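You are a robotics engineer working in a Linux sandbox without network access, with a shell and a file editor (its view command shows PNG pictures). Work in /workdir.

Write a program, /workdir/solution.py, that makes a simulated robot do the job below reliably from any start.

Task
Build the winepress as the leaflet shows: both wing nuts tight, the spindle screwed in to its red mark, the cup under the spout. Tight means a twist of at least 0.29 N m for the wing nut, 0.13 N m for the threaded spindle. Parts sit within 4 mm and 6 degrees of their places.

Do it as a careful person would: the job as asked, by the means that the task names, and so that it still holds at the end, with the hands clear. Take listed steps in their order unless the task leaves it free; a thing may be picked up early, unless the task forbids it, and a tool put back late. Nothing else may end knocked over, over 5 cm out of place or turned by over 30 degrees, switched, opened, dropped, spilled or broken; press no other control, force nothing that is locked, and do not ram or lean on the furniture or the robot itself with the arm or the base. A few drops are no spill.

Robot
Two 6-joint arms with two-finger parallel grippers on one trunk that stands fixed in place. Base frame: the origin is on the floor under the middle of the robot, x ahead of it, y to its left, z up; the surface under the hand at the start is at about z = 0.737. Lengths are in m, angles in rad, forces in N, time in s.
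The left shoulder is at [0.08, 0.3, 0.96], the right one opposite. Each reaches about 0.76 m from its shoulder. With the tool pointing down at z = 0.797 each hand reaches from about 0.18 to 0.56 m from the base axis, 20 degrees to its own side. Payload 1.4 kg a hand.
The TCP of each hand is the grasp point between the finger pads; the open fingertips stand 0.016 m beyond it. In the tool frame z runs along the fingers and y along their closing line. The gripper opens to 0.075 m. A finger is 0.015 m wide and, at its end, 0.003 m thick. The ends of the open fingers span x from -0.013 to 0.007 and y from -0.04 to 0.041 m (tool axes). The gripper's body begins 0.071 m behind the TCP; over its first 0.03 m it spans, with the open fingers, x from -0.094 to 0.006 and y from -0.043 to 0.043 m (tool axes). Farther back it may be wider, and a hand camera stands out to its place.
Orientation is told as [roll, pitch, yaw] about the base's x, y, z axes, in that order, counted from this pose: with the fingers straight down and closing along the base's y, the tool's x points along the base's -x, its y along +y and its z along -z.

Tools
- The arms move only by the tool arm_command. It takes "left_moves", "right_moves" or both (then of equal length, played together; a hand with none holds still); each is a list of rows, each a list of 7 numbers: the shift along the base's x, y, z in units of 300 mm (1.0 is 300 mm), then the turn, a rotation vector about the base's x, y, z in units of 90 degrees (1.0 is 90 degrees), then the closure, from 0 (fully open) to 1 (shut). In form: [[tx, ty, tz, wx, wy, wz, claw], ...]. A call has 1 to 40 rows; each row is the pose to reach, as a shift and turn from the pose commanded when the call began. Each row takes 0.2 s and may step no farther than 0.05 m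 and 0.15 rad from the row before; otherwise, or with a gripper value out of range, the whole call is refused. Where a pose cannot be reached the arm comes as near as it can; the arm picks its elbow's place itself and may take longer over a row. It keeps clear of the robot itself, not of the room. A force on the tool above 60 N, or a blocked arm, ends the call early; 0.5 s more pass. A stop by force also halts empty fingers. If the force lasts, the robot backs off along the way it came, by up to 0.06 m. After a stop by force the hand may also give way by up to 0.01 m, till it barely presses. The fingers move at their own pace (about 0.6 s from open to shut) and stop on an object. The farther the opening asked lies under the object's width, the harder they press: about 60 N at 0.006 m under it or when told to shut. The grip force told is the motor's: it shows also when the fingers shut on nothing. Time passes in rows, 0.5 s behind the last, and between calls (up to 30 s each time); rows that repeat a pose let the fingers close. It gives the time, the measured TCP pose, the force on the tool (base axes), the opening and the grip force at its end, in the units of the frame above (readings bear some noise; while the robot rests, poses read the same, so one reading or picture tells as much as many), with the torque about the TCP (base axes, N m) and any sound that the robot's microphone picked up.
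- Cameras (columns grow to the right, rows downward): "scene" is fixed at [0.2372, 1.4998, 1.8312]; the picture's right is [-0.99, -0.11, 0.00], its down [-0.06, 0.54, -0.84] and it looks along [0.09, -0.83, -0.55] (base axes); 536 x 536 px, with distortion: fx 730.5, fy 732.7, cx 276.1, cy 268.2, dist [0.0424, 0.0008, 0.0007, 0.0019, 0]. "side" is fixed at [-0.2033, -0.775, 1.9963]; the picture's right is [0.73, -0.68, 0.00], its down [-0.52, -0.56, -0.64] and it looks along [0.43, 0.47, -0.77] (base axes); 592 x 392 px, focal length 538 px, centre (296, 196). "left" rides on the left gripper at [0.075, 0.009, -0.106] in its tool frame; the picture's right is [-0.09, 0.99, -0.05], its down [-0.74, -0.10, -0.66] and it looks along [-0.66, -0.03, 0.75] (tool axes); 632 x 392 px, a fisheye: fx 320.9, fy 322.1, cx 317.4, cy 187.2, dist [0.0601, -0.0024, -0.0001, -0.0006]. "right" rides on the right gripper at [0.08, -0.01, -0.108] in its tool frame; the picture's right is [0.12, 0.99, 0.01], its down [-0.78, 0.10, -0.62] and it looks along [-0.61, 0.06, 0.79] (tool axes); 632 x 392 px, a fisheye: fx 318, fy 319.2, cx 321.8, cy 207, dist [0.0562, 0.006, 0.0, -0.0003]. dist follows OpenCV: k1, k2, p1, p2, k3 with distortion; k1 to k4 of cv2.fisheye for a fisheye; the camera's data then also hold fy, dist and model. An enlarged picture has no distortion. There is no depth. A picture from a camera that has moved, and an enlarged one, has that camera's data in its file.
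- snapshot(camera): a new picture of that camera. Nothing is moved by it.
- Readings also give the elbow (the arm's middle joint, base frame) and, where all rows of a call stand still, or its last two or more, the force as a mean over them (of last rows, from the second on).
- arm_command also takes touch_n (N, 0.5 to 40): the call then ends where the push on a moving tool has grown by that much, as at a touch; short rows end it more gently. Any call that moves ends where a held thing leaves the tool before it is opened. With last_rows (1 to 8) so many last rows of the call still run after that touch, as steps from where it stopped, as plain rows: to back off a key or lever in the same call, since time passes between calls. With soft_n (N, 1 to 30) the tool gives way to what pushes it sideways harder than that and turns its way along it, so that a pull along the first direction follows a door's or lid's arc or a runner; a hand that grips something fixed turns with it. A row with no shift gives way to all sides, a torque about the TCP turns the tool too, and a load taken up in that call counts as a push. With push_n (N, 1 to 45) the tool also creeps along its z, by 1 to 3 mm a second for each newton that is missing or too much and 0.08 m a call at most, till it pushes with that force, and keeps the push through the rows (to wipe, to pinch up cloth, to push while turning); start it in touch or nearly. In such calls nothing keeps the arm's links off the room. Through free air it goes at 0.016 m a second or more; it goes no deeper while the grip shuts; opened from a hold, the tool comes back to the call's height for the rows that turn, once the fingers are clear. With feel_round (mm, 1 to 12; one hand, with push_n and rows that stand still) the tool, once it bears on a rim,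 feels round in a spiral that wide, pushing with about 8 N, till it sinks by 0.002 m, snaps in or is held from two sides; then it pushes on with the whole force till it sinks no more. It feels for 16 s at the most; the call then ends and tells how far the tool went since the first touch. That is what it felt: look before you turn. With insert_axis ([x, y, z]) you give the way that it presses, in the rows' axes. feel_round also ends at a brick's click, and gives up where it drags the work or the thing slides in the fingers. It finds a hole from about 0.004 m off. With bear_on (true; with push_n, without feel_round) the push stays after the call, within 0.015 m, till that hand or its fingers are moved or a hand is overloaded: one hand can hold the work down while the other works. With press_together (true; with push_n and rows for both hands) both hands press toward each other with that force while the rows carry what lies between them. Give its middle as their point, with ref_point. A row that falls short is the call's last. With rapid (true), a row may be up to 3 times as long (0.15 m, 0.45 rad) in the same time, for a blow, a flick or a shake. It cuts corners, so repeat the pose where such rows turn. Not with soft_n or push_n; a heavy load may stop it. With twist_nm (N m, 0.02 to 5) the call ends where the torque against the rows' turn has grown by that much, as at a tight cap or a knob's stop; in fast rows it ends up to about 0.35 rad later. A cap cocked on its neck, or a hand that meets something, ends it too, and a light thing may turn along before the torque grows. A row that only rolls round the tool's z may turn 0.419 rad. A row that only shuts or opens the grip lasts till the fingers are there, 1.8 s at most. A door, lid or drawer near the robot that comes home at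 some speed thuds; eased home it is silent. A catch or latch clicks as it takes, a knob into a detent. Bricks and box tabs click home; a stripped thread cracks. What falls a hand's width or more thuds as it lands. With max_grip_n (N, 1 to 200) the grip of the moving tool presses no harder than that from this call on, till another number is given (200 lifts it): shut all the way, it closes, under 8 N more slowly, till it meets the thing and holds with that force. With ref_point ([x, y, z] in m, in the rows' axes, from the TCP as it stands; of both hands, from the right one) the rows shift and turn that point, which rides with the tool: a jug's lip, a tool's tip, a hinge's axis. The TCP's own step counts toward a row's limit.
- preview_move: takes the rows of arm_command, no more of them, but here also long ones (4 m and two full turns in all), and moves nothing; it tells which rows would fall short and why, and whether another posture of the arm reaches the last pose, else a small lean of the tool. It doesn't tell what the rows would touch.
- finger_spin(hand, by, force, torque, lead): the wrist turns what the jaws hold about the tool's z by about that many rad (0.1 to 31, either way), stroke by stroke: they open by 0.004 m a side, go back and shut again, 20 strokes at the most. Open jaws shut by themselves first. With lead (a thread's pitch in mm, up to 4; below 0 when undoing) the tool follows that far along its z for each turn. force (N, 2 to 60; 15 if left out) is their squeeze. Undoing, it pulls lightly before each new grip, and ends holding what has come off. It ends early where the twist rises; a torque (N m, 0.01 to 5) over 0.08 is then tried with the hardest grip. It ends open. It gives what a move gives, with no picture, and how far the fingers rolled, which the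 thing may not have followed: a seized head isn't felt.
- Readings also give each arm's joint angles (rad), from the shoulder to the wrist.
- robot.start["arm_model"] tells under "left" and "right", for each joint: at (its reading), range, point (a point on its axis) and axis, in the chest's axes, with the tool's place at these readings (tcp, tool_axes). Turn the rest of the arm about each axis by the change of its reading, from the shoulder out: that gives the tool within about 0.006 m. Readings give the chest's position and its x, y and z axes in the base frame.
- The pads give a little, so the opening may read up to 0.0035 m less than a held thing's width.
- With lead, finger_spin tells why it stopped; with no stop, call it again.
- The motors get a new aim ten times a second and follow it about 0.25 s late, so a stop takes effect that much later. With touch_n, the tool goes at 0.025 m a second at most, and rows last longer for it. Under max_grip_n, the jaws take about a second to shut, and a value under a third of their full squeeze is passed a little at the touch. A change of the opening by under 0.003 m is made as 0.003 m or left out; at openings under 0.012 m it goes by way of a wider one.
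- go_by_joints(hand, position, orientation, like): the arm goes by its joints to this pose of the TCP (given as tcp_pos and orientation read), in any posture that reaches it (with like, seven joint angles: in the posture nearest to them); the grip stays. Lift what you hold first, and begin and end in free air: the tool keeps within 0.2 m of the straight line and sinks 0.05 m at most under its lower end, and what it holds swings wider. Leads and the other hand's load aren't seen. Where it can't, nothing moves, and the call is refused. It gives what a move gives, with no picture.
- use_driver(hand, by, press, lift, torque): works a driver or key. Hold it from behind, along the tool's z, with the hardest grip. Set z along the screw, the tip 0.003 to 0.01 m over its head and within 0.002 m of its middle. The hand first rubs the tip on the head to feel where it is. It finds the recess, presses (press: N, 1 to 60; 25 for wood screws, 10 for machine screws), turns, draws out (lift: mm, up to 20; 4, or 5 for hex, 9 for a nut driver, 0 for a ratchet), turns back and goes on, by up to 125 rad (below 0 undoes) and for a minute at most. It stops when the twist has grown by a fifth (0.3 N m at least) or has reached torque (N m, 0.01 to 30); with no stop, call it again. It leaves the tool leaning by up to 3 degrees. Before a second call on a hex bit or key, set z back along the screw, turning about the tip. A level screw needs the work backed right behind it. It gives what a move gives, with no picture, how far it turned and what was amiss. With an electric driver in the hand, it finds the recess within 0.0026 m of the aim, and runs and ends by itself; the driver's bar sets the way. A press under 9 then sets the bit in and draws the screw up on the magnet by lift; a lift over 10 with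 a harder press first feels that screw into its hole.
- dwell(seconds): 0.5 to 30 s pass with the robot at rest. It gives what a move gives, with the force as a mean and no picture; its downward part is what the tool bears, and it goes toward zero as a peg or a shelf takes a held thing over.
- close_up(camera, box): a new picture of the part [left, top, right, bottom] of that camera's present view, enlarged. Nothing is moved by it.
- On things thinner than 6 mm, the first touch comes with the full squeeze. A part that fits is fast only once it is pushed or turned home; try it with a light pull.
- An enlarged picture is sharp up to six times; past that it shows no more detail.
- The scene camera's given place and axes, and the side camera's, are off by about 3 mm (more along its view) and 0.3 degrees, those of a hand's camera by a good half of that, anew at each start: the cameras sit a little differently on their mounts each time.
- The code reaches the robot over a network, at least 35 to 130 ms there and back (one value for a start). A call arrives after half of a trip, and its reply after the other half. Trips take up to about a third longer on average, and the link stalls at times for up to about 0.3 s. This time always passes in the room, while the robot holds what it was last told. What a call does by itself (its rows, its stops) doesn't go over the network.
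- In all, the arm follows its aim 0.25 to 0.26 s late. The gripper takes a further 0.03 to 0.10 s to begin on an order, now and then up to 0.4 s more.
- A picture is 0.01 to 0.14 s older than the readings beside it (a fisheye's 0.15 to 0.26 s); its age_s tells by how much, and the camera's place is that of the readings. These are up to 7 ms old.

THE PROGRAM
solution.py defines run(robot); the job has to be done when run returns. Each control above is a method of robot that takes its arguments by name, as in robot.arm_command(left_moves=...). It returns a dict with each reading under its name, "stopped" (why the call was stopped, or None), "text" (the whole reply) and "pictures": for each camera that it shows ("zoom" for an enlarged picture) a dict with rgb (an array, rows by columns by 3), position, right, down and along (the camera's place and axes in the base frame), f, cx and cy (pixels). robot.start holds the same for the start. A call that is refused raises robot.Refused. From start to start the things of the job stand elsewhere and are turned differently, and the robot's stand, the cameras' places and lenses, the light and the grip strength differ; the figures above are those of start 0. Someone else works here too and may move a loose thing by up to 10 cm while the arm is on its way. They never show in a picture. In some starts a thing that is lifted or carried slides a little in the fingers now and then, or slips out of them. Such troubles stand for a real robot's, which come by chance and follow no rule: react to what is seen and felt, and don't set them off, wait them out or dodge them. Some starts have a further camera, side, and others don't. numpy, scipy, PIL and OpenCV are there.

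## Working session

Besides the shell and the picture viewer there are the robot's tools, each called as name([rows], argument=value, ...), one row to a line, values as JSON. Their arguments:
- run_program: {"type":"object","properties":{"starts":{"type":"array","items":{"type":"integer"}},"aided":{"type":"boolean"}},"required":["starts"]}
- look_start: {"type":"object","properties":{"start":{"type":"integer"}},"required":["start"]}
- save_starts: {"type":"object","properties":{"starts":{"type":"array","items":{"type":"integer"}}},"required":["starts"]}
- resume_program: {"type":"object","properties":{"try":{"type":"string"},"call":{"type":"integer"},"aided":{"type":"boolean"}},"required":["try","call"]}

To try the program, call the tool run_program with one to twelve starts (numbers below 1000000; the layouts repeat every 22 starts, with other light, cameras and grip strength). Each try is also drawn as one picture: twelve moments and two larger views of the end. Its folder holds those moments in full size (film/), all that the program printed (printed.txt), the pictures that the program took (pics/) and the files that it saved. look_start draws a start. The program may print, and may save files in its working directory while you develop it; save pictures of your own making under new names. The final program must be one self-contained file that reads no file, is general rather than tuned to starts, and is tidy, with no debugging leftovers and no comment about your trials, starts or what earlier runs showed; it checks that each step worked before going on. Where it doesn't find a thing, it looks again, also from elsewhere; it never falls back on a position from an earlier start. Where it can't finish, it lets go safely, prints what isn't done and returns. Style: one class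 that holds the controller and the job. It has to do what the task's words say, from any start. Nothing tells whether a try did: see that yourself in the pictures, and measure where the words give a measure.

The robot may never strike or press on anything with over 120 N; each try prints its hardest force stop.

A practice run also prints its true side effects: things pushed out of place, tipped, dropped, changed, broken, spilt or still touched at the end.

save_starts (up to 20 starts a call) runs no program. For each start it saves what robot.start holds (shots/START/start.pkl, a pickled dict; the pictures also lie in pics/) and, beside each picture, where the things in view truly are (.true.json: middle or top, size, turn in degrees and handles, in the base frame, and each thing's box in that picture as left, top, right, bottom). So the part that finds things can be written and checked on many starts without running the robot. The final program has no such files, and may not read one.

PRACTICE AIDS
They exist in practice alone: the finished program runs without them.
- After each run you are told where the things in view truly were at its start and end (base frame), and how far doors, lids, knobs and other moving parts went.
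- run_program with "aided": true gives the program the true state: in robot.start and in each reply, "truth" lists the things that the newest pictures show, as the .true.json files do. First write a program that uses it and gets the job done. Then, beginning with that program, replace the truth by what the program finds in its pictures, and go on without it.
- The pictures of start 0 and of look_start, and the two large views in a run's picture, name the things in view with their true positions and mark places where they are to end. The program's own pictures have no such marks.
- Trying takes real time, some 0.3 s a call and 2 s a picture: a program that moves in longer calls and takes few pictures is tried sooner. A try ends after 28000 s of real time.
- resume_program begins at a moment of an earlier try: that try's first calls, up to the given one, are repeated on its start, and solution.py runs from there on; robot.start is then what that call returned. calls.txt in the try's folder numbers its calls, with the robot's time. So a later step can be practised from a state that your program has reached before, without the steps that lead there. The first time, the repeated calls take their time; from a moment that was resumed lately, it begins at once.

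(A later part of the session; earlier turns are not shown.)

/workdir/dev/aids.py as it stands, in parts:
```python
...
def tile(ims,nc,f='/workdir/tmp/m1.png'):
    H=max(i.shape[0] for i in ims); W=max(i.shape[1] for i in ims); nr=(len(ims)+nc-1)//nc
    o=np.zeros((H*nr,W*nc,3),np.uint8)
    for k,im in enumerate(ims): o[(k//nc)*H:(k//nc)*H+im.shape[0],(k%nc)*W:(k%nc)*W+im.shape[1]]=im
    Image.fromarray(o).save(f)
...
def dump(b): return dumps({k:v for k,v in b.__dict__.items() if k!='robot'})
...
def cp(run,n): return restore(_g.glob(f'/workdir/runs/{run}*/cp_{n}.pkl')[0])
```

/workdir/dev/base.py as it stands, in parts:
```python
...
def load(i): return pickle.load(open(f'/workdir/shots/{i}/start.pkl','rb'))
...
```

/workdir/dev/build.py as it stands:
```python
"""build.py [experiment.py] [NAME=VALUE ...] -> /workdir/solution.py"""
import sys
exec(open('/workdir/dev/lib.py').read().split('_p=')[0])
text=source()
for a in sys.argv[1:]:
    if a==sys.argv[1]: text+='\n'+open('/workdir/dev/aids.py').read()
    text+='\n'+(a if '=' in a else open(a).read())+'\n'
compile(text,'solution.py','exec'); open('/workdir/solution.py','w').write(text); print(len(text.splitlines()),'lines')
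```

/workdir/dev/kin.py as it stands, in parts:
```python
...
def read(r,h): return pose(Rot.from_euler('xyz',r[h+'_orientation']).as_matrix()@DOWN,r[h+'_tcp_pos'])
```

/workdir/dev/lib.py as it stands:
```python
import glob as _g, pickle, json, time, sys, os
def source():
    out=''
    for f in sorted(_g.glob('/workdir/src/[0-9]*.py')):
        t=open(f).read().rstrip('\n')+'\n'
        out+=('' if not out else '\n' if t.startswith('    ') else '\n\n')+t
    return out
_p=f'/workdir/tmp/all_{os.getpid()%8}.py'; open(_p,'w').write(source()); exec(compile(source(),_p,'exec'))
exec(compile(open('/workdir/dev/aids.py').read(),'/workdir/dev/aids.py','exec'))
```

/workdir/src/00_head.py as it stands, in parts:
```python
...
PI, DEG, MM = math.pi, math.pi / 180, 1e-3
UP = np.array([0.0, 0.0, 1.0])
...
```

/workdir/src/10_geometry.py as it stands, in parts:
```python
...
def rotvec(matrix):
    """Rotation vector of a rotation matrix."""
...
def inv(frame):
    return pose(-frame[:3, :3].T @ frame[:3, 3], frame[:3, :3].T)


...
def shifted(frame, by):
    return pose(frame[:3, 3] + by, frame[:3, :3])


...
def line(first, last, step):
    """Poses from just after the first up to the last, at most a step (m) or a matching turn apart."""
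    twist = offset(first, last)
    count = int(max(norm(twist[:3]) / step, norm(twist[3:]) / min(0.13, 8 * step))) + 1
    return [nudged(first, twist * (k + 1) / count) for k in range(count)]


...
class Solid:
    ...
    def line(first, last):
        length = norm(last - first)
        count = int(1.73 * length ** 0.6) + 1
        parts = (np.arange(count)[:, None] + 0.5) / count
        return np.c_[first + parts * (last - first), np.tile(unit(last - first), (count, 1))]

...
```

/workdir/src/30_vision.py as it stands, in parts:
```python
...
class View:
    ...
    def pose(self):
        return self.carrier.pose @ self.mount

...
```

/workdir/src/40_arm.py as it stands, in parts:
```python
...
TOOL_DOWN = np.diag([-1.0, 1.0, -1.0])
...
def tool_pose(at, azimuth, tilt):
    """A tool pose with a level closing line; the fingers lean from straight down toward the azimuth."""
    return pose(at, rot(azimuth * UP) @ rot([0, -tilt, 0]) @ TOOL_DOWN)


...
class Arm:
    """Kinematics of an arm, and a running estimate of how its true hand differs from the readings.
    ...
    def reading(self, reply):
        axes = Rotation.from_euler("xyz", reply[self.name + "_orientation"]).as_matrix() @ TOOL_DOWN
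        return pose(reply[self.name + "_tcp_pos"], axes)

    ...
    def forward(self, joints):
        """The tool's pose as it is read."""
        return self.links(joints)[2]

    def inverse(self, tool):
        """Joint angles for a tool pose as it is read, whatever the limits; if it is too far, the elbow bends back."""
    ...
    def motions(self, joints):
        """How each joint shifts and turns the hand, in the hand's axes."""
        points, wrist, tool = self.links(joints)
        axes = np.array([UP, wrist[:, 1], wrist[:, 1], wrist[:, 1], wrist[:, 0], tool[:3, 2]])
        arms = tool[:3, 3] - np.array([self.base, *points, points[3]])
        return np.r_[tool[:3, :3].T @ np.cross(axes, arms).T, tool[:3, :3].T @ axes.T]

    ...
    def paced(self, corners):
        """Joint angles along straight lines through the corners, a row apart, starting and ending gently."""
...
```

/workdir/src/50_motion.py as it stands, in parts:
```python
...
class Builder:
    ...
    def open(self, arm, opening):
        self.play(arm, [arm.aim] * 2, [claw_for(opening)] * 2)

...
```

```bash
cd /workdir && cat dev/x4.py dev/e3.py dev/c2.py | cut -c1-220; ls runs/*/*.pkl | grep -v cp_ | grep -v survey; cat runs/017_start13/printed.txt | cut -c1-200 | head -20
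```

```text
def run(robot):
    b=begin(robot,('012',26)); Builder.note=lambda *a,**k:0; a=b.arms[0]; b.rest(b.arms[1],0.7)
    for mode in 'ABCDE':
        rng=np.random.default_rng(0); R=[]; t=b.robot.last['clock']
        for n in range(7):
            G=tool_pose(rng.uniform([.45,-.02,1.0],[.58,.1,1.02]),rng.uniform(-.9,.3),rng.uniform(.85,1.1)); tip=inv(G)@pose(G[:3,3]-0.06*UP)
            b.travel(a,shifted(G,0.012*UP)); E=[]
            for it in range(4):
                q=a.solve(G); sg=np.sign(a.solve(shifted(G,0.005*UP))-q); amp=np.array([6,14,12,24,16,22])*1e-3
                if mode=='A': b.slide(a,G)
                if mode=='B': b.play(a,line(a.aim,a.aim_for(G),0.002)+[a.aim_for(G)]*6)
                if mode=='C': b.play(a,[a.forward(q+sg*amp*x) for x in (1,1,-.85,-.85,.7,.7,-.55,-.55,.4,.4,-.25,-.25,0,0)])
                if mode=='D': b.play(a,[a.forward(q+sg*amp*x) for x in (1.5,1.5,1.2,.9,.6,.3,.1,0,0)])
                if mode=='E': b.play(a,[a.aim_for(shifted(G,x*MM*UP)) for x in (8,8,6,4,2.5,1,0,0)])
                E.append(offset(a.hand.pose@tip,G@tip)); a.aim=between(a.aim,a.read,0.8 if mode in 'AB' else 0.95)
            b.play(a,[shifted(a.forward(q)@inv(a.forward(q))@a.aim,-x*MM*UP) for x in (1.5,3,4.5,6,6)]); E.append(offset(a.hand.pose@tip,G@tip)); R.append(E)
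        R=np.array(R); print(mode,'xy',np.sqrt((R[...,:2]**2).sum(-1).mean(0))*1e3,'z',np.sqrt((R[...,2]**2).mean(0))*1e3,'deg',np.sqrt((R[...,3:]**2).sum(-1).mean(0))/DEG,round(b.robot.last['clock']-t))
def run(robot):
    np.set_printoptions(suppress=True,linewidth=200,precision=1)
    A=Arm(robot,'left'); rad=np.radians
    A.go(pose(tool(0,rad(20)),[0.42,0.25,1.02]))
    T=pose(tool(rad(-20),rad(45)),[0.55,0.03,1.0]); A.go(T); q0=A.q.copy()
    def play(qs,lab):
        rows=[]
        for q in qs:
            F=A.k.fk(q); rows.append(list(np.r_[(F[:3,3]-A.cmd[:3,3])/0.3,logr(F[:3,:3]@A.cmd[:3,:3].T)/(np.pi/2),0]))
        r=robot.arm_command(left_moves=rows); A.cmd=F; return show(r,lab,qs[-1])
    def show(r,lab,qc):
        M=read(r,'left'); q=np.array(r['left_joint angles'])[IDX]; qi=A.k.ik(M,q)[0]
        print(lab,r['clock'],'cmd',(qc-q0)*1e3,'q',((q-q0)*1e3).round(),'qi',(qi-q0)*1e3,'p',(M[:3,3]-T[:3,3])*1e3,r['left_wrist_force']); return qi
    for k in range(2): show(robot.dwell(seconds=2),'dwell',q0)
    qc=q0.copy(); q=play([q0],'same')
    for k in range(6): qc=qc+(q0-q); q=play([qc,qc],'int')
    for d in (40,35,30,20,10,5,0,-5,-10,-20,-22,-24): play([q0+d*1e-3]*2,'step')
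    for rep in range(2):
        play([q0+(-1)**rep*0.04]*2,'away')
        play([q0+np.array([8,14,24,24,20,24])*1e-3*(-1)**(k//2)*(1-k//2/10) for k in range(22)],'dither')
exec(open('/workdir/dev/lib.py').read())
from scipy.optimize import least_squares
D=pickle.load(open('tmp/cal.pkl','rb'))
for k,L in D.items():
    a={x.name:x for x in restore(f'runs/011_start{k[0]}/cp_26.pkl').arms}[k[1]]; e0=a.errors.copy()
    for lab,sd in (('now',np.r_[.007,.004,.018,.06,.025,.045,.003,.004,.01,.001,.001,.002,[.0014]*3,[.003]*3]),('free',np.r_[.02,.02,.03,.1,.05,.05,.003,.004,.01,[.03]*3,[.03]*3,[.003]*3])):
        def res(x):
            a.believe(np.r_[np.zeros(6),x*sd],a.doubt); r=[]
            for read,ja,qc,T,C,h0 in L:
                q=a.inverse(read); M=a.motions(q); W=np.linalg.cholesky(np.linalg.inv(2*C+M@np.diag(a.PLAY**2)@M.T)).T; r.append(W@offset(a.place(q),T))
            return np.r_[np.concatenate(r),x]
        s=least_squares(res,e0[6:]/sd); res(s.x); E=np.array([offset(a.place(a.inverse(x[0])),x[3]) for x in L])
        print(k,lab,f'{2*s.cost/len(L)/6:.2f}',tw(E.std(0)),*[(s.x*sd*1e3)[i:j].round().astype(int) for i,j in((0,6),(6,9),(9,12),(12,15))],(a.shift*1e3).round())
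runs/004_start4/log.pkl
runs/005_start4/log.pkl
runs/011_start11/cal.pkl
runs/011_start12/cal.pkl
runs/011_start13/cal.pkl
A xy [2.44 0.99 1.23 1.87 1.27] z [2.4  1.13 2.4  1.81 5.06] deg [0.99 0.45 0.43 0.43 0.37] 56
B xy [2.23 1.15 0.93 1.07 0.83] z [0.82 0.73 0.77 0.94 5.4 ] deg [0.84 0.29 0.31 0.29 0.3 ] 90
C xy [1.87 1.61 0.94 1.02 2.53] z [1.85 1.17 1.08 1.82 5.41] deg [0.66 0.4  0.28 0.3  0.59] 121
D xy [2.19 0.89 0.99 0.73 0.95] z [1.88 0.92 0.67 0.9  5.98] deg [0.64 0.3  0.28 0.34 0.33] 93
E xy [2.44 1.08 0.93 1.18 1.06] z [1.34 2.08 1.31 1.36 5.9 ] deg [0.77 0.32 0.25 0.36 0.31] 87
```

```bash
cd /workdir && cat > dev/x6.py <<'EOF'
def run(robot):
    A=[Arm(n,robot.start) for n in ('left','right')]; cmd=[pose((0.4,0.3*a.side,0.887),TOOL_DOWN) for a in A]; log=[]; rng=np.random.default_rng(1)
    def play(qs,lab):
        mv={}
        for k,a in enumerate(A):
            F=[a.forward(q*[a.side,1,1,1,a.side,a.side]) for q in qs]
            mv[a.name+'_moves']=[[*map(float,np.r_[(f[:3,3]-cmd[k][:3,3])/0.3,rotvec(f@inv(cmd[k]))/(PI/2),0])] for f in F]; cmd[k]=F[-1]
        rec(robot.arm_command(**mv),lab,qs)
    def rec(r,lab,qs=None):
        log.append((lab,r['clock'],qs,[(a.inverse(cmd[k]),a.inverse(a.reading(r)),np.r_[r[a.name+'_wrist_force'],r[a.name+'_ft_torque']],r[a.name+'_joint angles']) for k,a in enumerate(A)]))
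    rec(robot.start,'start'); a=A[0]; q=a.inverse(cmd[0])
    for T in (tool_pose((0.5,0.3,1.05),0,0.9),tool_pose((0.6,0.2,1.08),-0.5,1.1)):
        q0=a.inverse(T); play(a.paced([q,a.inverse(shifted(a.forward(q),0.05*UP)),q0])[1:],'go'); q=q0
        for s in (0.5,0.5,1,2,4): rec(robot.dwell(seconds=s),'dwell')
        for d in list(range(0,41,4))+list(range(40,-41,-4))+list(range(-40,1,4)): play([q0+d*1e-3],'ramp')
        for s in (0.5,1,4): rec(robot.dwell(seconds=s),'dwell')
        for k in range(40):
            q=q0+(q-q0)*0.8+rng.normal(0,0.012 if k<25 else 0.02,6).clip(-.03,.03); play([q],'rand')
    pickle.dump(log,open('log.pkl','wb'))
EOF
python3 dev/build.py dev/x6.py
```

```text
1529 lines
```

run_program(starts=[13,12])

```text
start 13: the program ran to its end; ended at 182 s after 184 calls; force stops 0; side effects: none; picture: runs/022_start13/film.png
truly, at the start (base frame, m): slotted foot ring middle [0.658, -0.249, 0.75], turned 41.0 degrees; beech stave middle [0.344, 0.292, 0.783], turned -180.0 degrees; beech stave middle [0.344, 0.248, 0.783], turned -180.0 degrees; beech stave middle [0.344, 0.204, 0.783], turned -180.0 degrees; beech stave middle [0.345, 0.161, 0.783], turned -180.0 degrees; beech stave middle [0.345, 0.117, 0.783], turned -180.0 degrees; beech stave middle [0.402, 0.292, 0.783], turned -180.0 degrees; beech stave middle [0.402, 0.248, 0.783], turned -180.0 degrees; beech stave middle [0.403, 0.205, 0.783], turned -180.0 degrees; beech stave middle [0.403, 0.161, 0.783], turned -3.0 degrees; beech stave middle [0.403, 0.117, 0.783], turned -180.0 degrees; grooved top ring middle [0.592, 0.184, 0.749], turned -30.0 degrees; pressing plate middle [0.546, 0.364, 0.77], turned 73.0 degrees; cross beam middle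 [0.459, -0.326, 0.753], turned -115.0 degrees; juice cup middle [0.3, -0.005, 0.762], turned -94.0 degrees; wing nut middle [0.313, -0.228, 0.748], turned -15.0 degrees
truly, at the end (base frame, m): slotted foot ring middle [0.658, -0.249, 0.75], turned 41.0 degrees; beech stave middle [0.344, 0.292, 0.783], turned -180.0 degrees; beech stave middle [0.344, 0.248, 0.783], turned -180.0 degrees; beech stave middle [0.344, 0.204, 0.783], turned -180.0 degrees; beech stave middle [0.345, 0.161, 0.783], turned -180.0 degrees; beech stave middle [0.345, 0.117, 0.783], turned -180.0 degrees; beech stave middle [0.402, 0.292, 0.783], turned -180.0 degrees; beech stave middle [0.402, 0.248, 0.783], turned -180.0 degrees; beech stave middle [0.403, 0.205, 0.783], turned -180.0 degrees; beech stave middle [0.403, 0.161, 0.783], turned -3.0 degrees; beech stave middle [0.403, 0.117, 0.783], turned -180.0 degrees; grooved top ring middle [0.592, 0.184, 0.749], turned -30.0 degrees; pressing plate middle [0.546, 0.364, 0.77], turned 73.0 degrees; cross beam middle [0.459, -0.326, 0.753], turned -115.0 degrees; juice cup middle [0.3, -0.005, 0.762], turned -94.0 degrees; wing nut middle [0.313, -0.228, 0.748], turned -15.0 degrees

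start 12: the program ran to its end; ended at 171 s after 184 calls; force stops 0; side effects: none; picture: runs/022_start12/film.png
truly, at the start (base frame, m): slotted foot ring middle [0.525, 0.188, 0.754], turned 144.0 degrees; beech stave middle [0.287, 0.385, 0.788], turned -15.0 degrees; beech stave middle [0.275, 0.343, 0.788], turned 163.0 degrees; beech stave middle [0.262, 0.301, 0.788], turned 163.0 degrees; beech stave middle [0.25, 0.259, 0.788], turned 163.0 degrees; beech stave middle [0.237, 0.217, 0.788], turned 163.0 degrees; beech stave middle [0.344, 0.369, 0.788], turned 163.0 degrees; beech stave middle [0.331, 0.326, 0.788], turned 166.0 degrees; beech stave middle [0.319, 0.284, 0.788], turned 163.0 degrees; beech stave middle [0.306, 0.242, 0.788], turned 163.0 degrees; beech stave middle [0.294, 0.2, 0.788], turned 163.0 degrees; grooved top ring middle [0.655, -0.172, 0.753], turned -92.0 degrees; pressing plate middle [0.483, 0.38, 0.775], turned -4.0 degrees; cross beam middle [0.429, -0.283, 0.757], turned -53.0 degrees; juice cup middle [0.275, -0.17, 0.766], turned -134.0 degrees; wing nut middle [0.247, -0.393, 0.753], turned 88.0 degrees
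truly, at the end (base frame, m): slotted foot ring middle [0.525, 0.188, 0.754], turned 144.0 degrees; beech stave middle [0.287, 0.385, 0.788], turned -15.0 degrees; beech stave middle [0.275, 0.343, 0.788], turned 163.0 degrees; beech stave middle [0.262, 0.301, 0.788], turned 163.0 degrees; beech stave middle [0.25, 0.259, 0.788], turned 163.0 degrees; beech stave middle [0.237, 0.217, 0.788], turned 163.0 degrees; beech stave middle [0.344, 0.369, 0.788], turned 163.0 degrees; beech stave middle [0.331, 0.326, 0.788], turned 166.0 degrees; beech stave middle [0.319, 0.284, 0.788], turned 163.0 degrees; beech stave middle [0.306, 0.242, 0.788], turned 163.0 degrees; beech stave middle [0.294, 0.2, 0.788], turned 163.0 degrees; grooved top ring middle [0.655, -0.172, 0.753], turned -92.0 degrees; pressing plate middle [0.483, 0.38, 0.775], turned -4.0 degrees; cross beam middle [0.429, -0.283, 0.757], turned -53.0 degrees; juice cup middle [0.275, -0.17, 0.766], turned -134.0 degrees; wing nut middle [0.247, -0.393, 0.753], turned 88.0 degrees
```

```bash
cd /workdir && python3 -c "import matplotlib; print(matplotlib.__version__)"; ls runs | tail -3
```

```text
021_start13
022_start12
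022_start13Traceback (most recent call last):
  File "<string>", line 1, in <module>
    import matplotlib; print(matplotlib.__version__)
    ^^^^^^^^^^^^^^^^^
ModuleNotFoundError: No module named 'matplotlib'
```

```bash
cd /workdir && cat >> dev/aids.py <<'EOF'
def plot(series,W=1250,H=130,lim=None,label=''):
    im=np.full((H,W,3),255,np.uint8); lo,hi=lim or (min(np.min(s) for s in series),max(np.max(s) for s in series))
    Y=lambda y:(H-4-(np.asarray(y)-lo)/(hi-lo+1e-9)*(H-8)); cv2.line(im,(0,int(Y(0))),(W,int(Y(0))),(200,200,200)); im[-1]=0
    for s,c in zip(series,((0,0,0),(255,0,0),(0,150,0),(0,0,255),(200,150,0))):
        P=np.c_[np.linspace(3,W-3,len(s)),Y(s)]; cv2.polylines(im,[(P*16).astype(np.int32)],False,c,1,cv2.LINE_AA,4)
    cv2.putText(im,f'{label} {lo:.1f}..{hi:.1f}',(2,10),0,0.35,(0,0,0)); return im
EOF
cat > tmp/a.py <<'EOF'
exec(open('/workdir/dev/lib.py').read())
L=pickle.load(open('runs/022_start13/log.pkl','rb'))
C=np.array([l[3][1][0] for l in L])*1e3; Q=np.array([l[3][1][1] for l in L])*1e3
n=93
print((Q-C)[:7].round(1)); print((Q-C)[49:53].round(1)); print((Q-C)[93:99].round(1))
tile([plot([C[1:n,j]-C[1,j],Q[1:n,j]-C[1,j],(C-Q)[1:n,j]],label=str(j)) for j in range(6)],1)
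EOF
python3 tmp/a.py
```

```text
[[ -0.2  -4.   16.6 -17.6  -1.   -7.2]
 [ -2.1  -1.8  10.4  11.3   4.8 -10.9]
 [ -3.   -2.5  12.6  -0.2   0.7 -13.2]
 [ -3.   -2.5  12.6  -0.2   0.7 -13.2]
 [ -3.   -2.5  12.6  -0.2   0.7 -13.2]
 [ -3.   -2.5  12.6  -0.2   0.7 -13.2]
 [ -3.   -2.5  12.6  -0.2   0.7 -13.2]]
[[ -2.7 -13.   25.6 -33.6  -1.8   0.2]
 [ -1.1 -13.3  27.  -35.7   1.1  -0.7]
 [ -1.1 -13.3  27.  -35.7   1.1  -0.7]
 [ -1.1 -13.3  27.  -35.7   1.1  -0.7]]
[[ -1.2 -12.2  32.1  -5.9  15.9  10.4]
 [ -0.2 -11.   30.  -14.5  10.    5.7]
 [ -0.2 -11.   30.  -14.5  10.    5.7]
 [ -0.2 -11.   30.  -14.5  10.    5.7]
 [ -0.2 -11.   30.  -14.5  10.    5.7]
 [ -0.2 -11.   30.  -14.5  10.    5.7]]
```

View /workdir/tmp/m1.png

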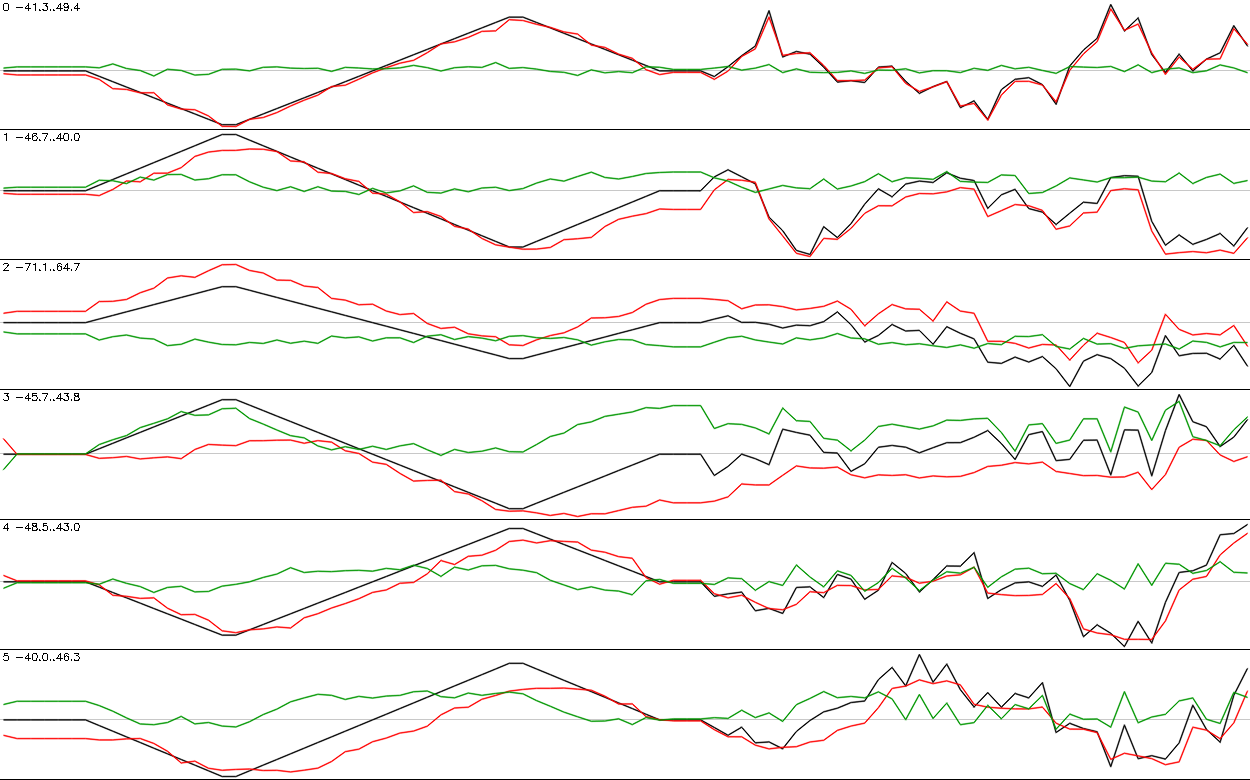

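```bash
cd /workdir && cat > tmp/a.py <<'EOF'
exec(open('/workdir/dev/lib.py').read())
from scipy.optimize import least_squares
for st in (13,12):
  L=pickle.load(open(f'runs/022_start{st}/log.pkl','rb'))
  for k in (0,1):
    C=np.array([l[3][k][0] for l in L])*1e3; Q=np.array([l[3][k][1] for l in L])*1e3
    J=(np.delete(np.array([l[3][k][3] for l in L]),2,1)-[0,0,0,0,PI/2,0])*1e3*([1]*6 if k else [-1,1,1,1,-1,-1])
    print(st,k,'J-Q',(J-Q)[1:].std(0).round(1))
    out=[]
    for sl in (slice(2,93),slice(94,None)):
        o=[]
        for j in range(6):
            c,q=C[sl,j],Q[sl,j]; best=[]
            for d in np.arange(0,30,1.):
                y=[c[0]]
                for x in c[1:]: y.append(np.clip(y[-1],x-d,x+d))
                r=(q-y)[16:]; best.append((r.std(),d,r.mean(),np.corrcoef(r[1:],r[:-1])[0,1]))
            o.append('s%.1f d%.0f m%.0f r%.1f'%min(best))
        print(' | '.join(o))
EOF
python3 tmp/a.py
```

```text
13 0 J-Q [0.7 0.8 1.3 1.2 1.2 0.7]
s2.0 d1 m1 r0.4 | s2.1 d5 m-6 r0.3 | s4.2 d0 m21 r0.5 | s4.1 d12 m-22 r0.7 | s2.9 d9 m9 r0.5 | s2.3 d10 m10 r0.5
s1.8 d1 m2 r0.3 | s2.4 d6 m-4 r0.3 | s4.6 d0 m23 r0.2 | s4.3 d11 m-26 r0.4 | s3.3 d11 m13 r0.4 | s2.2 d10 m7 r0.3
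13 1 J-Q [0.7 0.8 1.3 1.4 1.3 0.8]
s1.5 d1 m-1 r0.1 | s2.4 d4 m-6 r0.5 | s4.4 d0 m21 r0.5 | s3.4 d13 m-17 r0.6 | s2.7 d6 m-3 r0.1 | s2.2 d9 m-8 r0.3
s1.2 d1 m-2 r0.3 | s2.8 d5 m-6 r0.4 | s5.4 d0 m24 r0.3 | s4.4 d10 m-22 r0.5 | s2.8 d7 m-4 r0.5 | s1.8 d9 m-6 r0.5
12 0 J-Q [0.7 0.8 1.4 1.6 1.3 0.7]
s1.8 d1 m2 r0.2 | s2.5 d4 m-8 r0.6 | s4.1 d0 m23 r0.5 | s3.4 d12 m-21 r0.6 | s3.1 d7 m9 r0.5 | s2.3 d9 m8 r0.6
s1.3 d1 m3 r0.3 | s2.9 d5 m-6 r0.6 | s5.1 d1 m24 r0.4 | s4.4 d12 m-22 r0.6 | s2.9 d8 m12 r0.3 | s2.1 d8 m6 r0.3
12 1 J-Q [0.7 0.9 1.4 1.4 1.2 0.7]
s2.1 d1 m0 r0.3 | s2.5 d3 m-7 r0.4 | s4.0 d1 m22 r0.3 | s4.1 d12 m-18 r0.6 | s3.0 d6 m6 r0.3 | s2.5 d9 m-10 r0.4
s1.7 d2 m-1 r0.4 | s2.1 d5 m-11 r0.2 | s4.4 d1 m30 r0.3 | s4.2 d12 m-24 r0.6 | s3.5 d7 m4 r0.5 | s2.2 d9 m-8 r0.4
```

```bash
cd /workdir && python3 - <<'EOF'
s=open('dev/x6.py').read()
i=s.index("    for T in"); 
s=s[:i]+'''    q0=a.inverse(tool_pose((0.5,0.3,1.05),0,0.9)); play(a.paced([q,a.inverse(shifted(a.forward(q),0.05*UP)),q0])[1:],'go'); T=a.forward(q0)
    for k in range(12): play([q0],'same')
    for k in range(8): play([q0]*5,'same5')
    for k in range(1,16): play([a.inverse(shifted(T,[0,k*MM,0]))],'y1'); rec(robot.dwell(seconds=0.5),'y1d')
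    for k in range(16,31): play([a.inverse(shifted(T,[0,k*MM,0]))]*5,'y5'); rec(robot.dwell(seconds=0.5),'y5d')
    for k in range(1,16): play([a.inverse(shifted(T,[0,(30+0.1*k)*MM,0]))],'y.1')
    for k in range(1,16): play([a.inverse(shifted(T,[0,(32+6*k)*MM,0]))],'y6'); rec(robot.dwell(seconds=0.5),'y6d')
    for lab in dict.fromkeys(l[0] for l in log[2:]):
        E=np.array([[np.r_[(a.forward(x[1])-a.forward(x[0]))[:3,3],rotvec(a.forward(x[1])@inv(a.forward(x[0])))] for a,x in zip(A,l[3])] for l in log if l[0]==lab])*1e3
        print(lab,E.std(0).mean(0),E[:,0,1].round(1))
    pickle.dump(log,open('log.pkl','wb'))
'''
open('dev/x6.py','w').write(s)
EOF
python3 dev/build.py dev/x6.py
```

```text
1538 lines
```

run_program(starts=[13])

```text
start 13: the program ran to its end; ended at 136 s after 126 calls; force stops 0; side effects: none; picture: runs/023_start13/film.png
truly, at the start (base frame, m): slotted foot ring middle [0.658, -0.249, 0.75], turned 41.0 degrees; beech stave middle [0.344, 0.292, 0.783], turned -180.0 degrees; beech stave middle [0.344, 0.248, 0.783], turned -180.0 degrees; beech stave middle [0.344, 0.204, 0.783], turned -180.0 degrees; beech stave middle [0.345, 0.161, 0.783], turned -180.0 degrees; beech stave middle [0.345, 0.117, 0.783], turned -180.0 degrees; beech stave middle [0.402, 0.292, 0.783], turned -180.0 degrees; beech stave middle [0.402, 0.248, 0.783], turned -180.0 degrees; beech stave middle [0.403, 0.205, 0.783], turned -180.0 degrees; beech stave middle [0.403, 0.161, 0.783], turned -3.0 degrees; beech stave middle [0.403, 0.117, 0.783], turned -180.0 degrees; grooved top ring middle [0.592, 0.184, 0.749], turned -30.0 degrees; pressing plate middle [0.546, 0.364, 0.77], turned 73.0 degrees; cross beam middle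 [0.459, -0.326, 0.753], turned -115.0 degrees; juice cup middle [0.3, -0.005, 0.762], turned -94.0 degrees; wing nut middle [0.313, -0.228, 0.748], turned -15.0 degrees
truly, at the end (base frame, m): slotted foot ring middle [0.658, -0.249, 0.75], turned 41.0 degrees; beech stave middle [0.344, 0.292, 0.783], turned -180.0 degrees; beech stave middle [0.344, 0.248, 0.783], turned -180.0 degrees; beech stave middle [0.344, 0.204, 0.783], turned -180.0 degrees; beech stave middle [0.345, 0.161, 0.783], turned -180.0 degrees; beech stave middle [0.345, 0.117, 0.783], turned -180.0 degrees; beech stave middle [0.402, 0.292, 0.783], turned -180.0 degrees; beech stave middle [0.402, 0.248, 0.783], turned -180.0 degrees; beech stave middle [0.403, 0.205, 0.783], turned -180.0 degrees; beech stave middle [0.403, 0.161, 0.783], turned -3.0 degrees; beech stave middle [0.403, 0.117, 0.783], turned -180.0 degrees; grooved top ring middle [0.592, 0.184, 0.749], turned -30.0 degrees; pressing plate middle [0.546, 0.364, 0.77], turned 73.0 degrees; cross beam middle [0.459, -0.326, 0.753], turned -115.0 degrees; juice cup middle [0.3, -0.005, 0.762], turned -94.0 degrees; wing nut middle [0.313, -0.228, 0.748], turned -15.0 degrees
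same [0. 0. 0. 0. 0. 0.] [0.2 0.2 0.2 0.2 0.2 0.2 0.2 0.2 0.2 0.2 0.2 0.2]
same5 [0. 0. 0. 0. 0. 0.] [0.2 0.2 0.2 0.2 0.2 0.2 0.2 0.2]
y1 [0.22 0.32 0.37 3.17 1.59 3.85] [-0.3 -0.9 -0.6 -0.9 -0.5  0.1 -0.5 -0.5  0.4 -0.7 -0.2 -0.3  0.  -0.3 -0.5]
y1d [0.21 0.31 0.36 3.17 1.52 3.69] [-0.3 -0.8 -0.6 -0.9 -0.6  0.1 -0.5 -0.5  0.3 -0.5 -0.2 -0.3  0.  -0.3 -0.2]
y5 [0.22 0.33 0.26 0.7  0.69 0.98] [-0.5 -0.2 -0.3 -0.3 -0.3 -0.7 -0.2 -0.5 -0.7 -0.4 -0.4 -0.2  0.3 -0.7 -0.1]
y5d [0.22 0.33 0.26 0.7  0.69 0.98] [-0.5 -0.2 -0.3 -0.3 -0.3 -0.7 -0.2 -0.5 -0.7 -0.4 -0.4 -0.2  0.3 -0.7 -0.1]
y.1 [0.04 0.34 0.16 0.   0.   0.  ] [-0.2 -0.3 -0.4 -0.5 -0.6 -0.7 -0.8 -0.9 -1.  -1.1 -1.2 -0.4 -0.5  0.5  0.3]
y6 [1.04 0.4  1.2  1.9  6.19 0.9 ] [-0.5 -0.   0.8  0.5 -0.1  0.  -0.2 -0.3  0.1  0.7  0.2  0.9  0.8  0.2  0.1]
y6d [1.01 0.42 1.22 1.82 6.14 0.66] [-0.8 -0.1  0.5  0.6 -0.3 -0.3 -0.4 -0.4  0.2  0.5  0.2  0.7  0.6 -0.  -0.1]
```

```bash
cd /workdir && cat > tmp/a.py <<'EOF'
exec(open('/workdir/dev/lib.py').read())
L=pickle.load(open(f'runs/023_start13/log.pkl','rb')); a=cp('012',26).arms[1]
def J(l): return np.delete(np.array(l[3][1][3]),2)-[0,0,0,0,PI/2,0]
for lab in ('y1','y5','y6','y6d'):
    E=np.array([np.r_[(a.forward(J(l))-a.forward(l[3][1][0]))[:3,3],(a.forward(l[3][1][1])-a.forward(l[3][1][0]))[:3,3]] for l in L if l[0]==lab])*1e3
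    print(lab,E.std(0),np.diff(E,axis=0).std(0)/1.41)
for l in L:
    if l[0] in('y.1','y6d'): print(l[0],((J(l)-l[3][1][0])*1e3).round(1),(a.forward(J(l))-a.forward(l[3][1][0]))[:3,3]*1e3,(a.forward(l[3][1][1])-a.forward(l[3][1][0]))[:3,3]*1e3)
EOF
python3 tmp/a.py
```

```text
y1 [0.25 0.29 0.39 0.22 0.29 0.26] [0.14 0.29 0.26 0.16 0.24 0.17]
y5 [0.13 0.49 0.33 0.2  0.41 0.33] [0.1  0.41 0.23 0.11 0.35 0.2 ]
y6 [1.16 0.47 1.51 1.15 0.38 1.42] [0.41 0.43 0.68 0.42 0.38 0.57]
y6d [1.15 0.55 1.58 1.12 0.39 1.49] [0.43 0.59 0.73 0.43 0.3  0.57]
y.1 [ 1.7 -6.2 19.6 -7.9  8.7  1.3] [-2.56 -0.4  -4.24] [-2.3 -0.5 -4.7]
y.1 [ 2.  -6.3 19.6 -7.9  8.9  1.4] [-2.56 -0.3  -4.24] [-2.3 -0.4 -4.7]
y.1 [ 2.3 -6.3 19.7 -7.9  9.1  1.6] [-2.56 -0.2  -4.24] [-2.3 -0.3 -4.7]
y.1 [ 2.6 -6.4 19.7 -7.9  9.4  1.8] [-2.56 -0.1  -4.24] [-2.3 -0.2 -4.7]
y.1 [ 2.9 -6.4 19.8 -7.9  9.6  2. ] [-2.56  0.   -4.24] [-2.3 -0.1 -4.7]
y.1 [ 3.2 -6.4 19.8 -8.   9.8  2.2] [-2.56  0.1  -4.24] [-2.3  0.  -4.7]
y.1 [ 1.5 -6.5 19.8 -8.   8.1  0.4] [-2.6  -0.43 -4.23] [-2.4 -0.8 -4.5]
y.1 [ 1.8 -6.5 19.9 -8.   8.3  0.5] [-2.6  -0.33 -4.23] [-2.4 -0.6 -4.5]
y.1 [ 2.1 -6.5 19.9 -8.   8.5  0.7] [-2.6  -0.23 -4.23] [-2.4 -0.5 -4.5]
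y.1 [ 2.4 -6.6 20.  -8.   8.8  0.9] [-2.6  -0.13 -4.23] [-2.4 -0.4 -4.5]
y.1 [ 2.7 -6.6 20.  -8.   9.   1.1] [-2.6  -0.03 -4.23] [-2.4 -0.3 -4.5]
y.1 [ 3.  -6.6 20.  -8.1  9.2  1.3] [-2.6   0.07 -4.23] [-2.4 -0.2 -4.5]
y.1 [ 3.3 -6.7 20.1 -9.1  9.4  1.5] [-2.42  0.16 -4.07] [-2.5 -0.3 -4.4]
y.1 [ 3.6 -6.7 20.1 -9.1  9.7  1.6] [-2.42  0.26 -4.07] [-2.5 -0.2 -4.4]
y.1 [-0.1 -6.8 20.2 -8.1  7.9 -0.2] [-2.71 -1.13 -4.22] [-2.6 -0.8 -4.5]
y6d [  1.9  -9.5  23.2 -10.4   8.8   1.8] [-2.99 -0.2  -3.98] [-3.  -0.2 -4.3]
y6d [  2.5  -5.4  18.5 -10.8   8.5   1.8] [-1.71 -0.02 -3.68] [-1.7 -0.2 -4.1]
y6d [  3.9  -4.8  22.2 -12.4  10.1   0.7] [-1.97  0.38 -5.27] [-1.8  0.  -4.8]
y6d [  3.3  -7.5  20.5 -14.2   9.7   1.7] [-1.58  0.19 -3.09] [-1.6  0.  -3.3]
y6d [ -0.4  -7.7  24.2 -16.2   9.1   0.6] [-2.1  -1.31 -4.22] [-2.1 -0.7 -3.9]
y6d [  1.7  -7.3  22.5 -18.4   8.5   0.5] [-1.2  -0.38 -3.3 ] [-1.  -0.5 -3.4]
y6d [  0.8  -7.4  22.2 -20.9   9.7   1.4] [-0.81 -1.05 -2.8 ] [-0.8 -0.5 -3.5]
y6d [  2.7  -6.8  21.4 -23.6   8.8   1.3] [ 0.02 -0.21 -2.29] [-0.2 -0.3 -2.1]
y6d [  1.5  -5.6  18.1 -26.4   9.8   2.1] [ 1.08 -1.17 -0.99] [ 1.  -1.  -0.6]
y6d [  1.1  -8.9  18.3 -25.6   8.7   1.8] [ 0.6  -1.05  0.18] [ 0.4 -1.  -0.7]
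y6d [  1.6 -10.5  22.  -25.9   7.4   0.6] [-0.02 -0.49 -0.56] [-0.1 -0.8 -1.1]
y6d [  0.9  -8.5  20.2 -25.5   8.    1.3] [ 0.29 -0.96 -0.75] [ 0.4 -1.4 -1. ]
y6d [  3.1  -8.9  23.9 -28.3   7.4   2.9] [ 0.39  0.2  -1.64] [ 0.2 -0.5 -1.6]
y6d [  1.1  -9.7  21.2 -25.4   9.7   1.5] [-0.02 -1.07 -0.66] [ 0.2 -0.6 -0.5]
y6d [  2.9 -10.9  23.9 -27.7   9.8   3.1] [ 0.06 -0.17 -0.91] [ 0.3 -0.1 -1.2]
```

```bash
cd /workdir && cat > tmp/a.py <<'EOF'
exec(open('/workdir/dev/lib.py').read())
from scipy.optimize import least_squares
A=cp('012',26).arms; D=[]
for f in ('022_start13','022_start12','023_start13'):
  L=pickle.load(open(f'runs/{f}/log.pkl','rb'))
  for k in (0,1):
    M=[l for l in L if l[2] is not None]
    D.append(([l[0] for l in M],np.array([l[3][k][0] for l in M])*1e3,np.array([l[3][k][1] for l in M])*1e3,[A[k].forward(l[3][k][1])[:3,:3]@A[k].motions(l[3][k][1])[:3] for l in M]))
def sim(x,full=False):
    d,g=x[:6],x[6]; out=[]
    for lab,C,Q,Jc in D:
        for i in range(len(C)):
            if lab[i]=='go': y=C[i].copy(); b=Q[i]-y; n=0; continue
            y=np.clip(y+x[7]*(C[i]-C[i-1]),C[i]-d,C[i]+d); e=Q[i]-y-b; b=b+g*e; n+=1
            if n>12: out.append((lab[i],Jc[i]@e,e,norm(Jc[i]@(C[i]-C[i-1]))))
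    if full:
        for l in ('ramp','rand','y1','y6'): print(l,np.sqrt(np.mean([o[1]**2 for o in out if o[0]==l],0)),np.sqrt(np.mean([o[2]**2 for o in out if o[0]==l],0)),np.mean([o[3] for o in out if o[0]==l]).round(1))
    return np.concatenate([np.r_[o[1],0.1*o[2]] for o in out])
sim(np.r_[np.zeros(6),0.7,0],1)
s=least_squares(sim,[1,4,1,12,7,9,.4,.1]); print(s.x); sim(s.x,1)
EOF
python3 tmp/a.py
```

```text
ramp [0.75 0.61 1.68] [1.79 2.96 4.16 4.68 3.52 3.28] 4.4
rand [2.   1.49 2.77] [ 2.21  5.04  5.35 10.73  8.1   8.45] 9.4
y1 [0.2  0.47 0.28] [1.56 0.99 1.2  1.15 1.98 1.91] 1.0
y6 [0.6  0.47 0.68] [1.25 1.61 2.45 2.93 1.68 0.97] 6.0
[ 0.96  4.02  1.56 11.04  7.19  9.15  0.31  0.13]
ramp [0.58 0.59 1.14] [1.63 2.22 4.25 3.52 2.95 2.01] 4.4
rand [0.79 0.75 1.2 ] [1.83 2.7  4.52 4.03 3.57 2.52] 9.4
y1 [0.21 0.6  0.35] [1.65 1.1  1.48 1.51 1.37 1.79] 1.0
y6 [0.59 0.43 0.75] [1.07 1.54 2.23 3.31 1.53 0.93] 6.0
```

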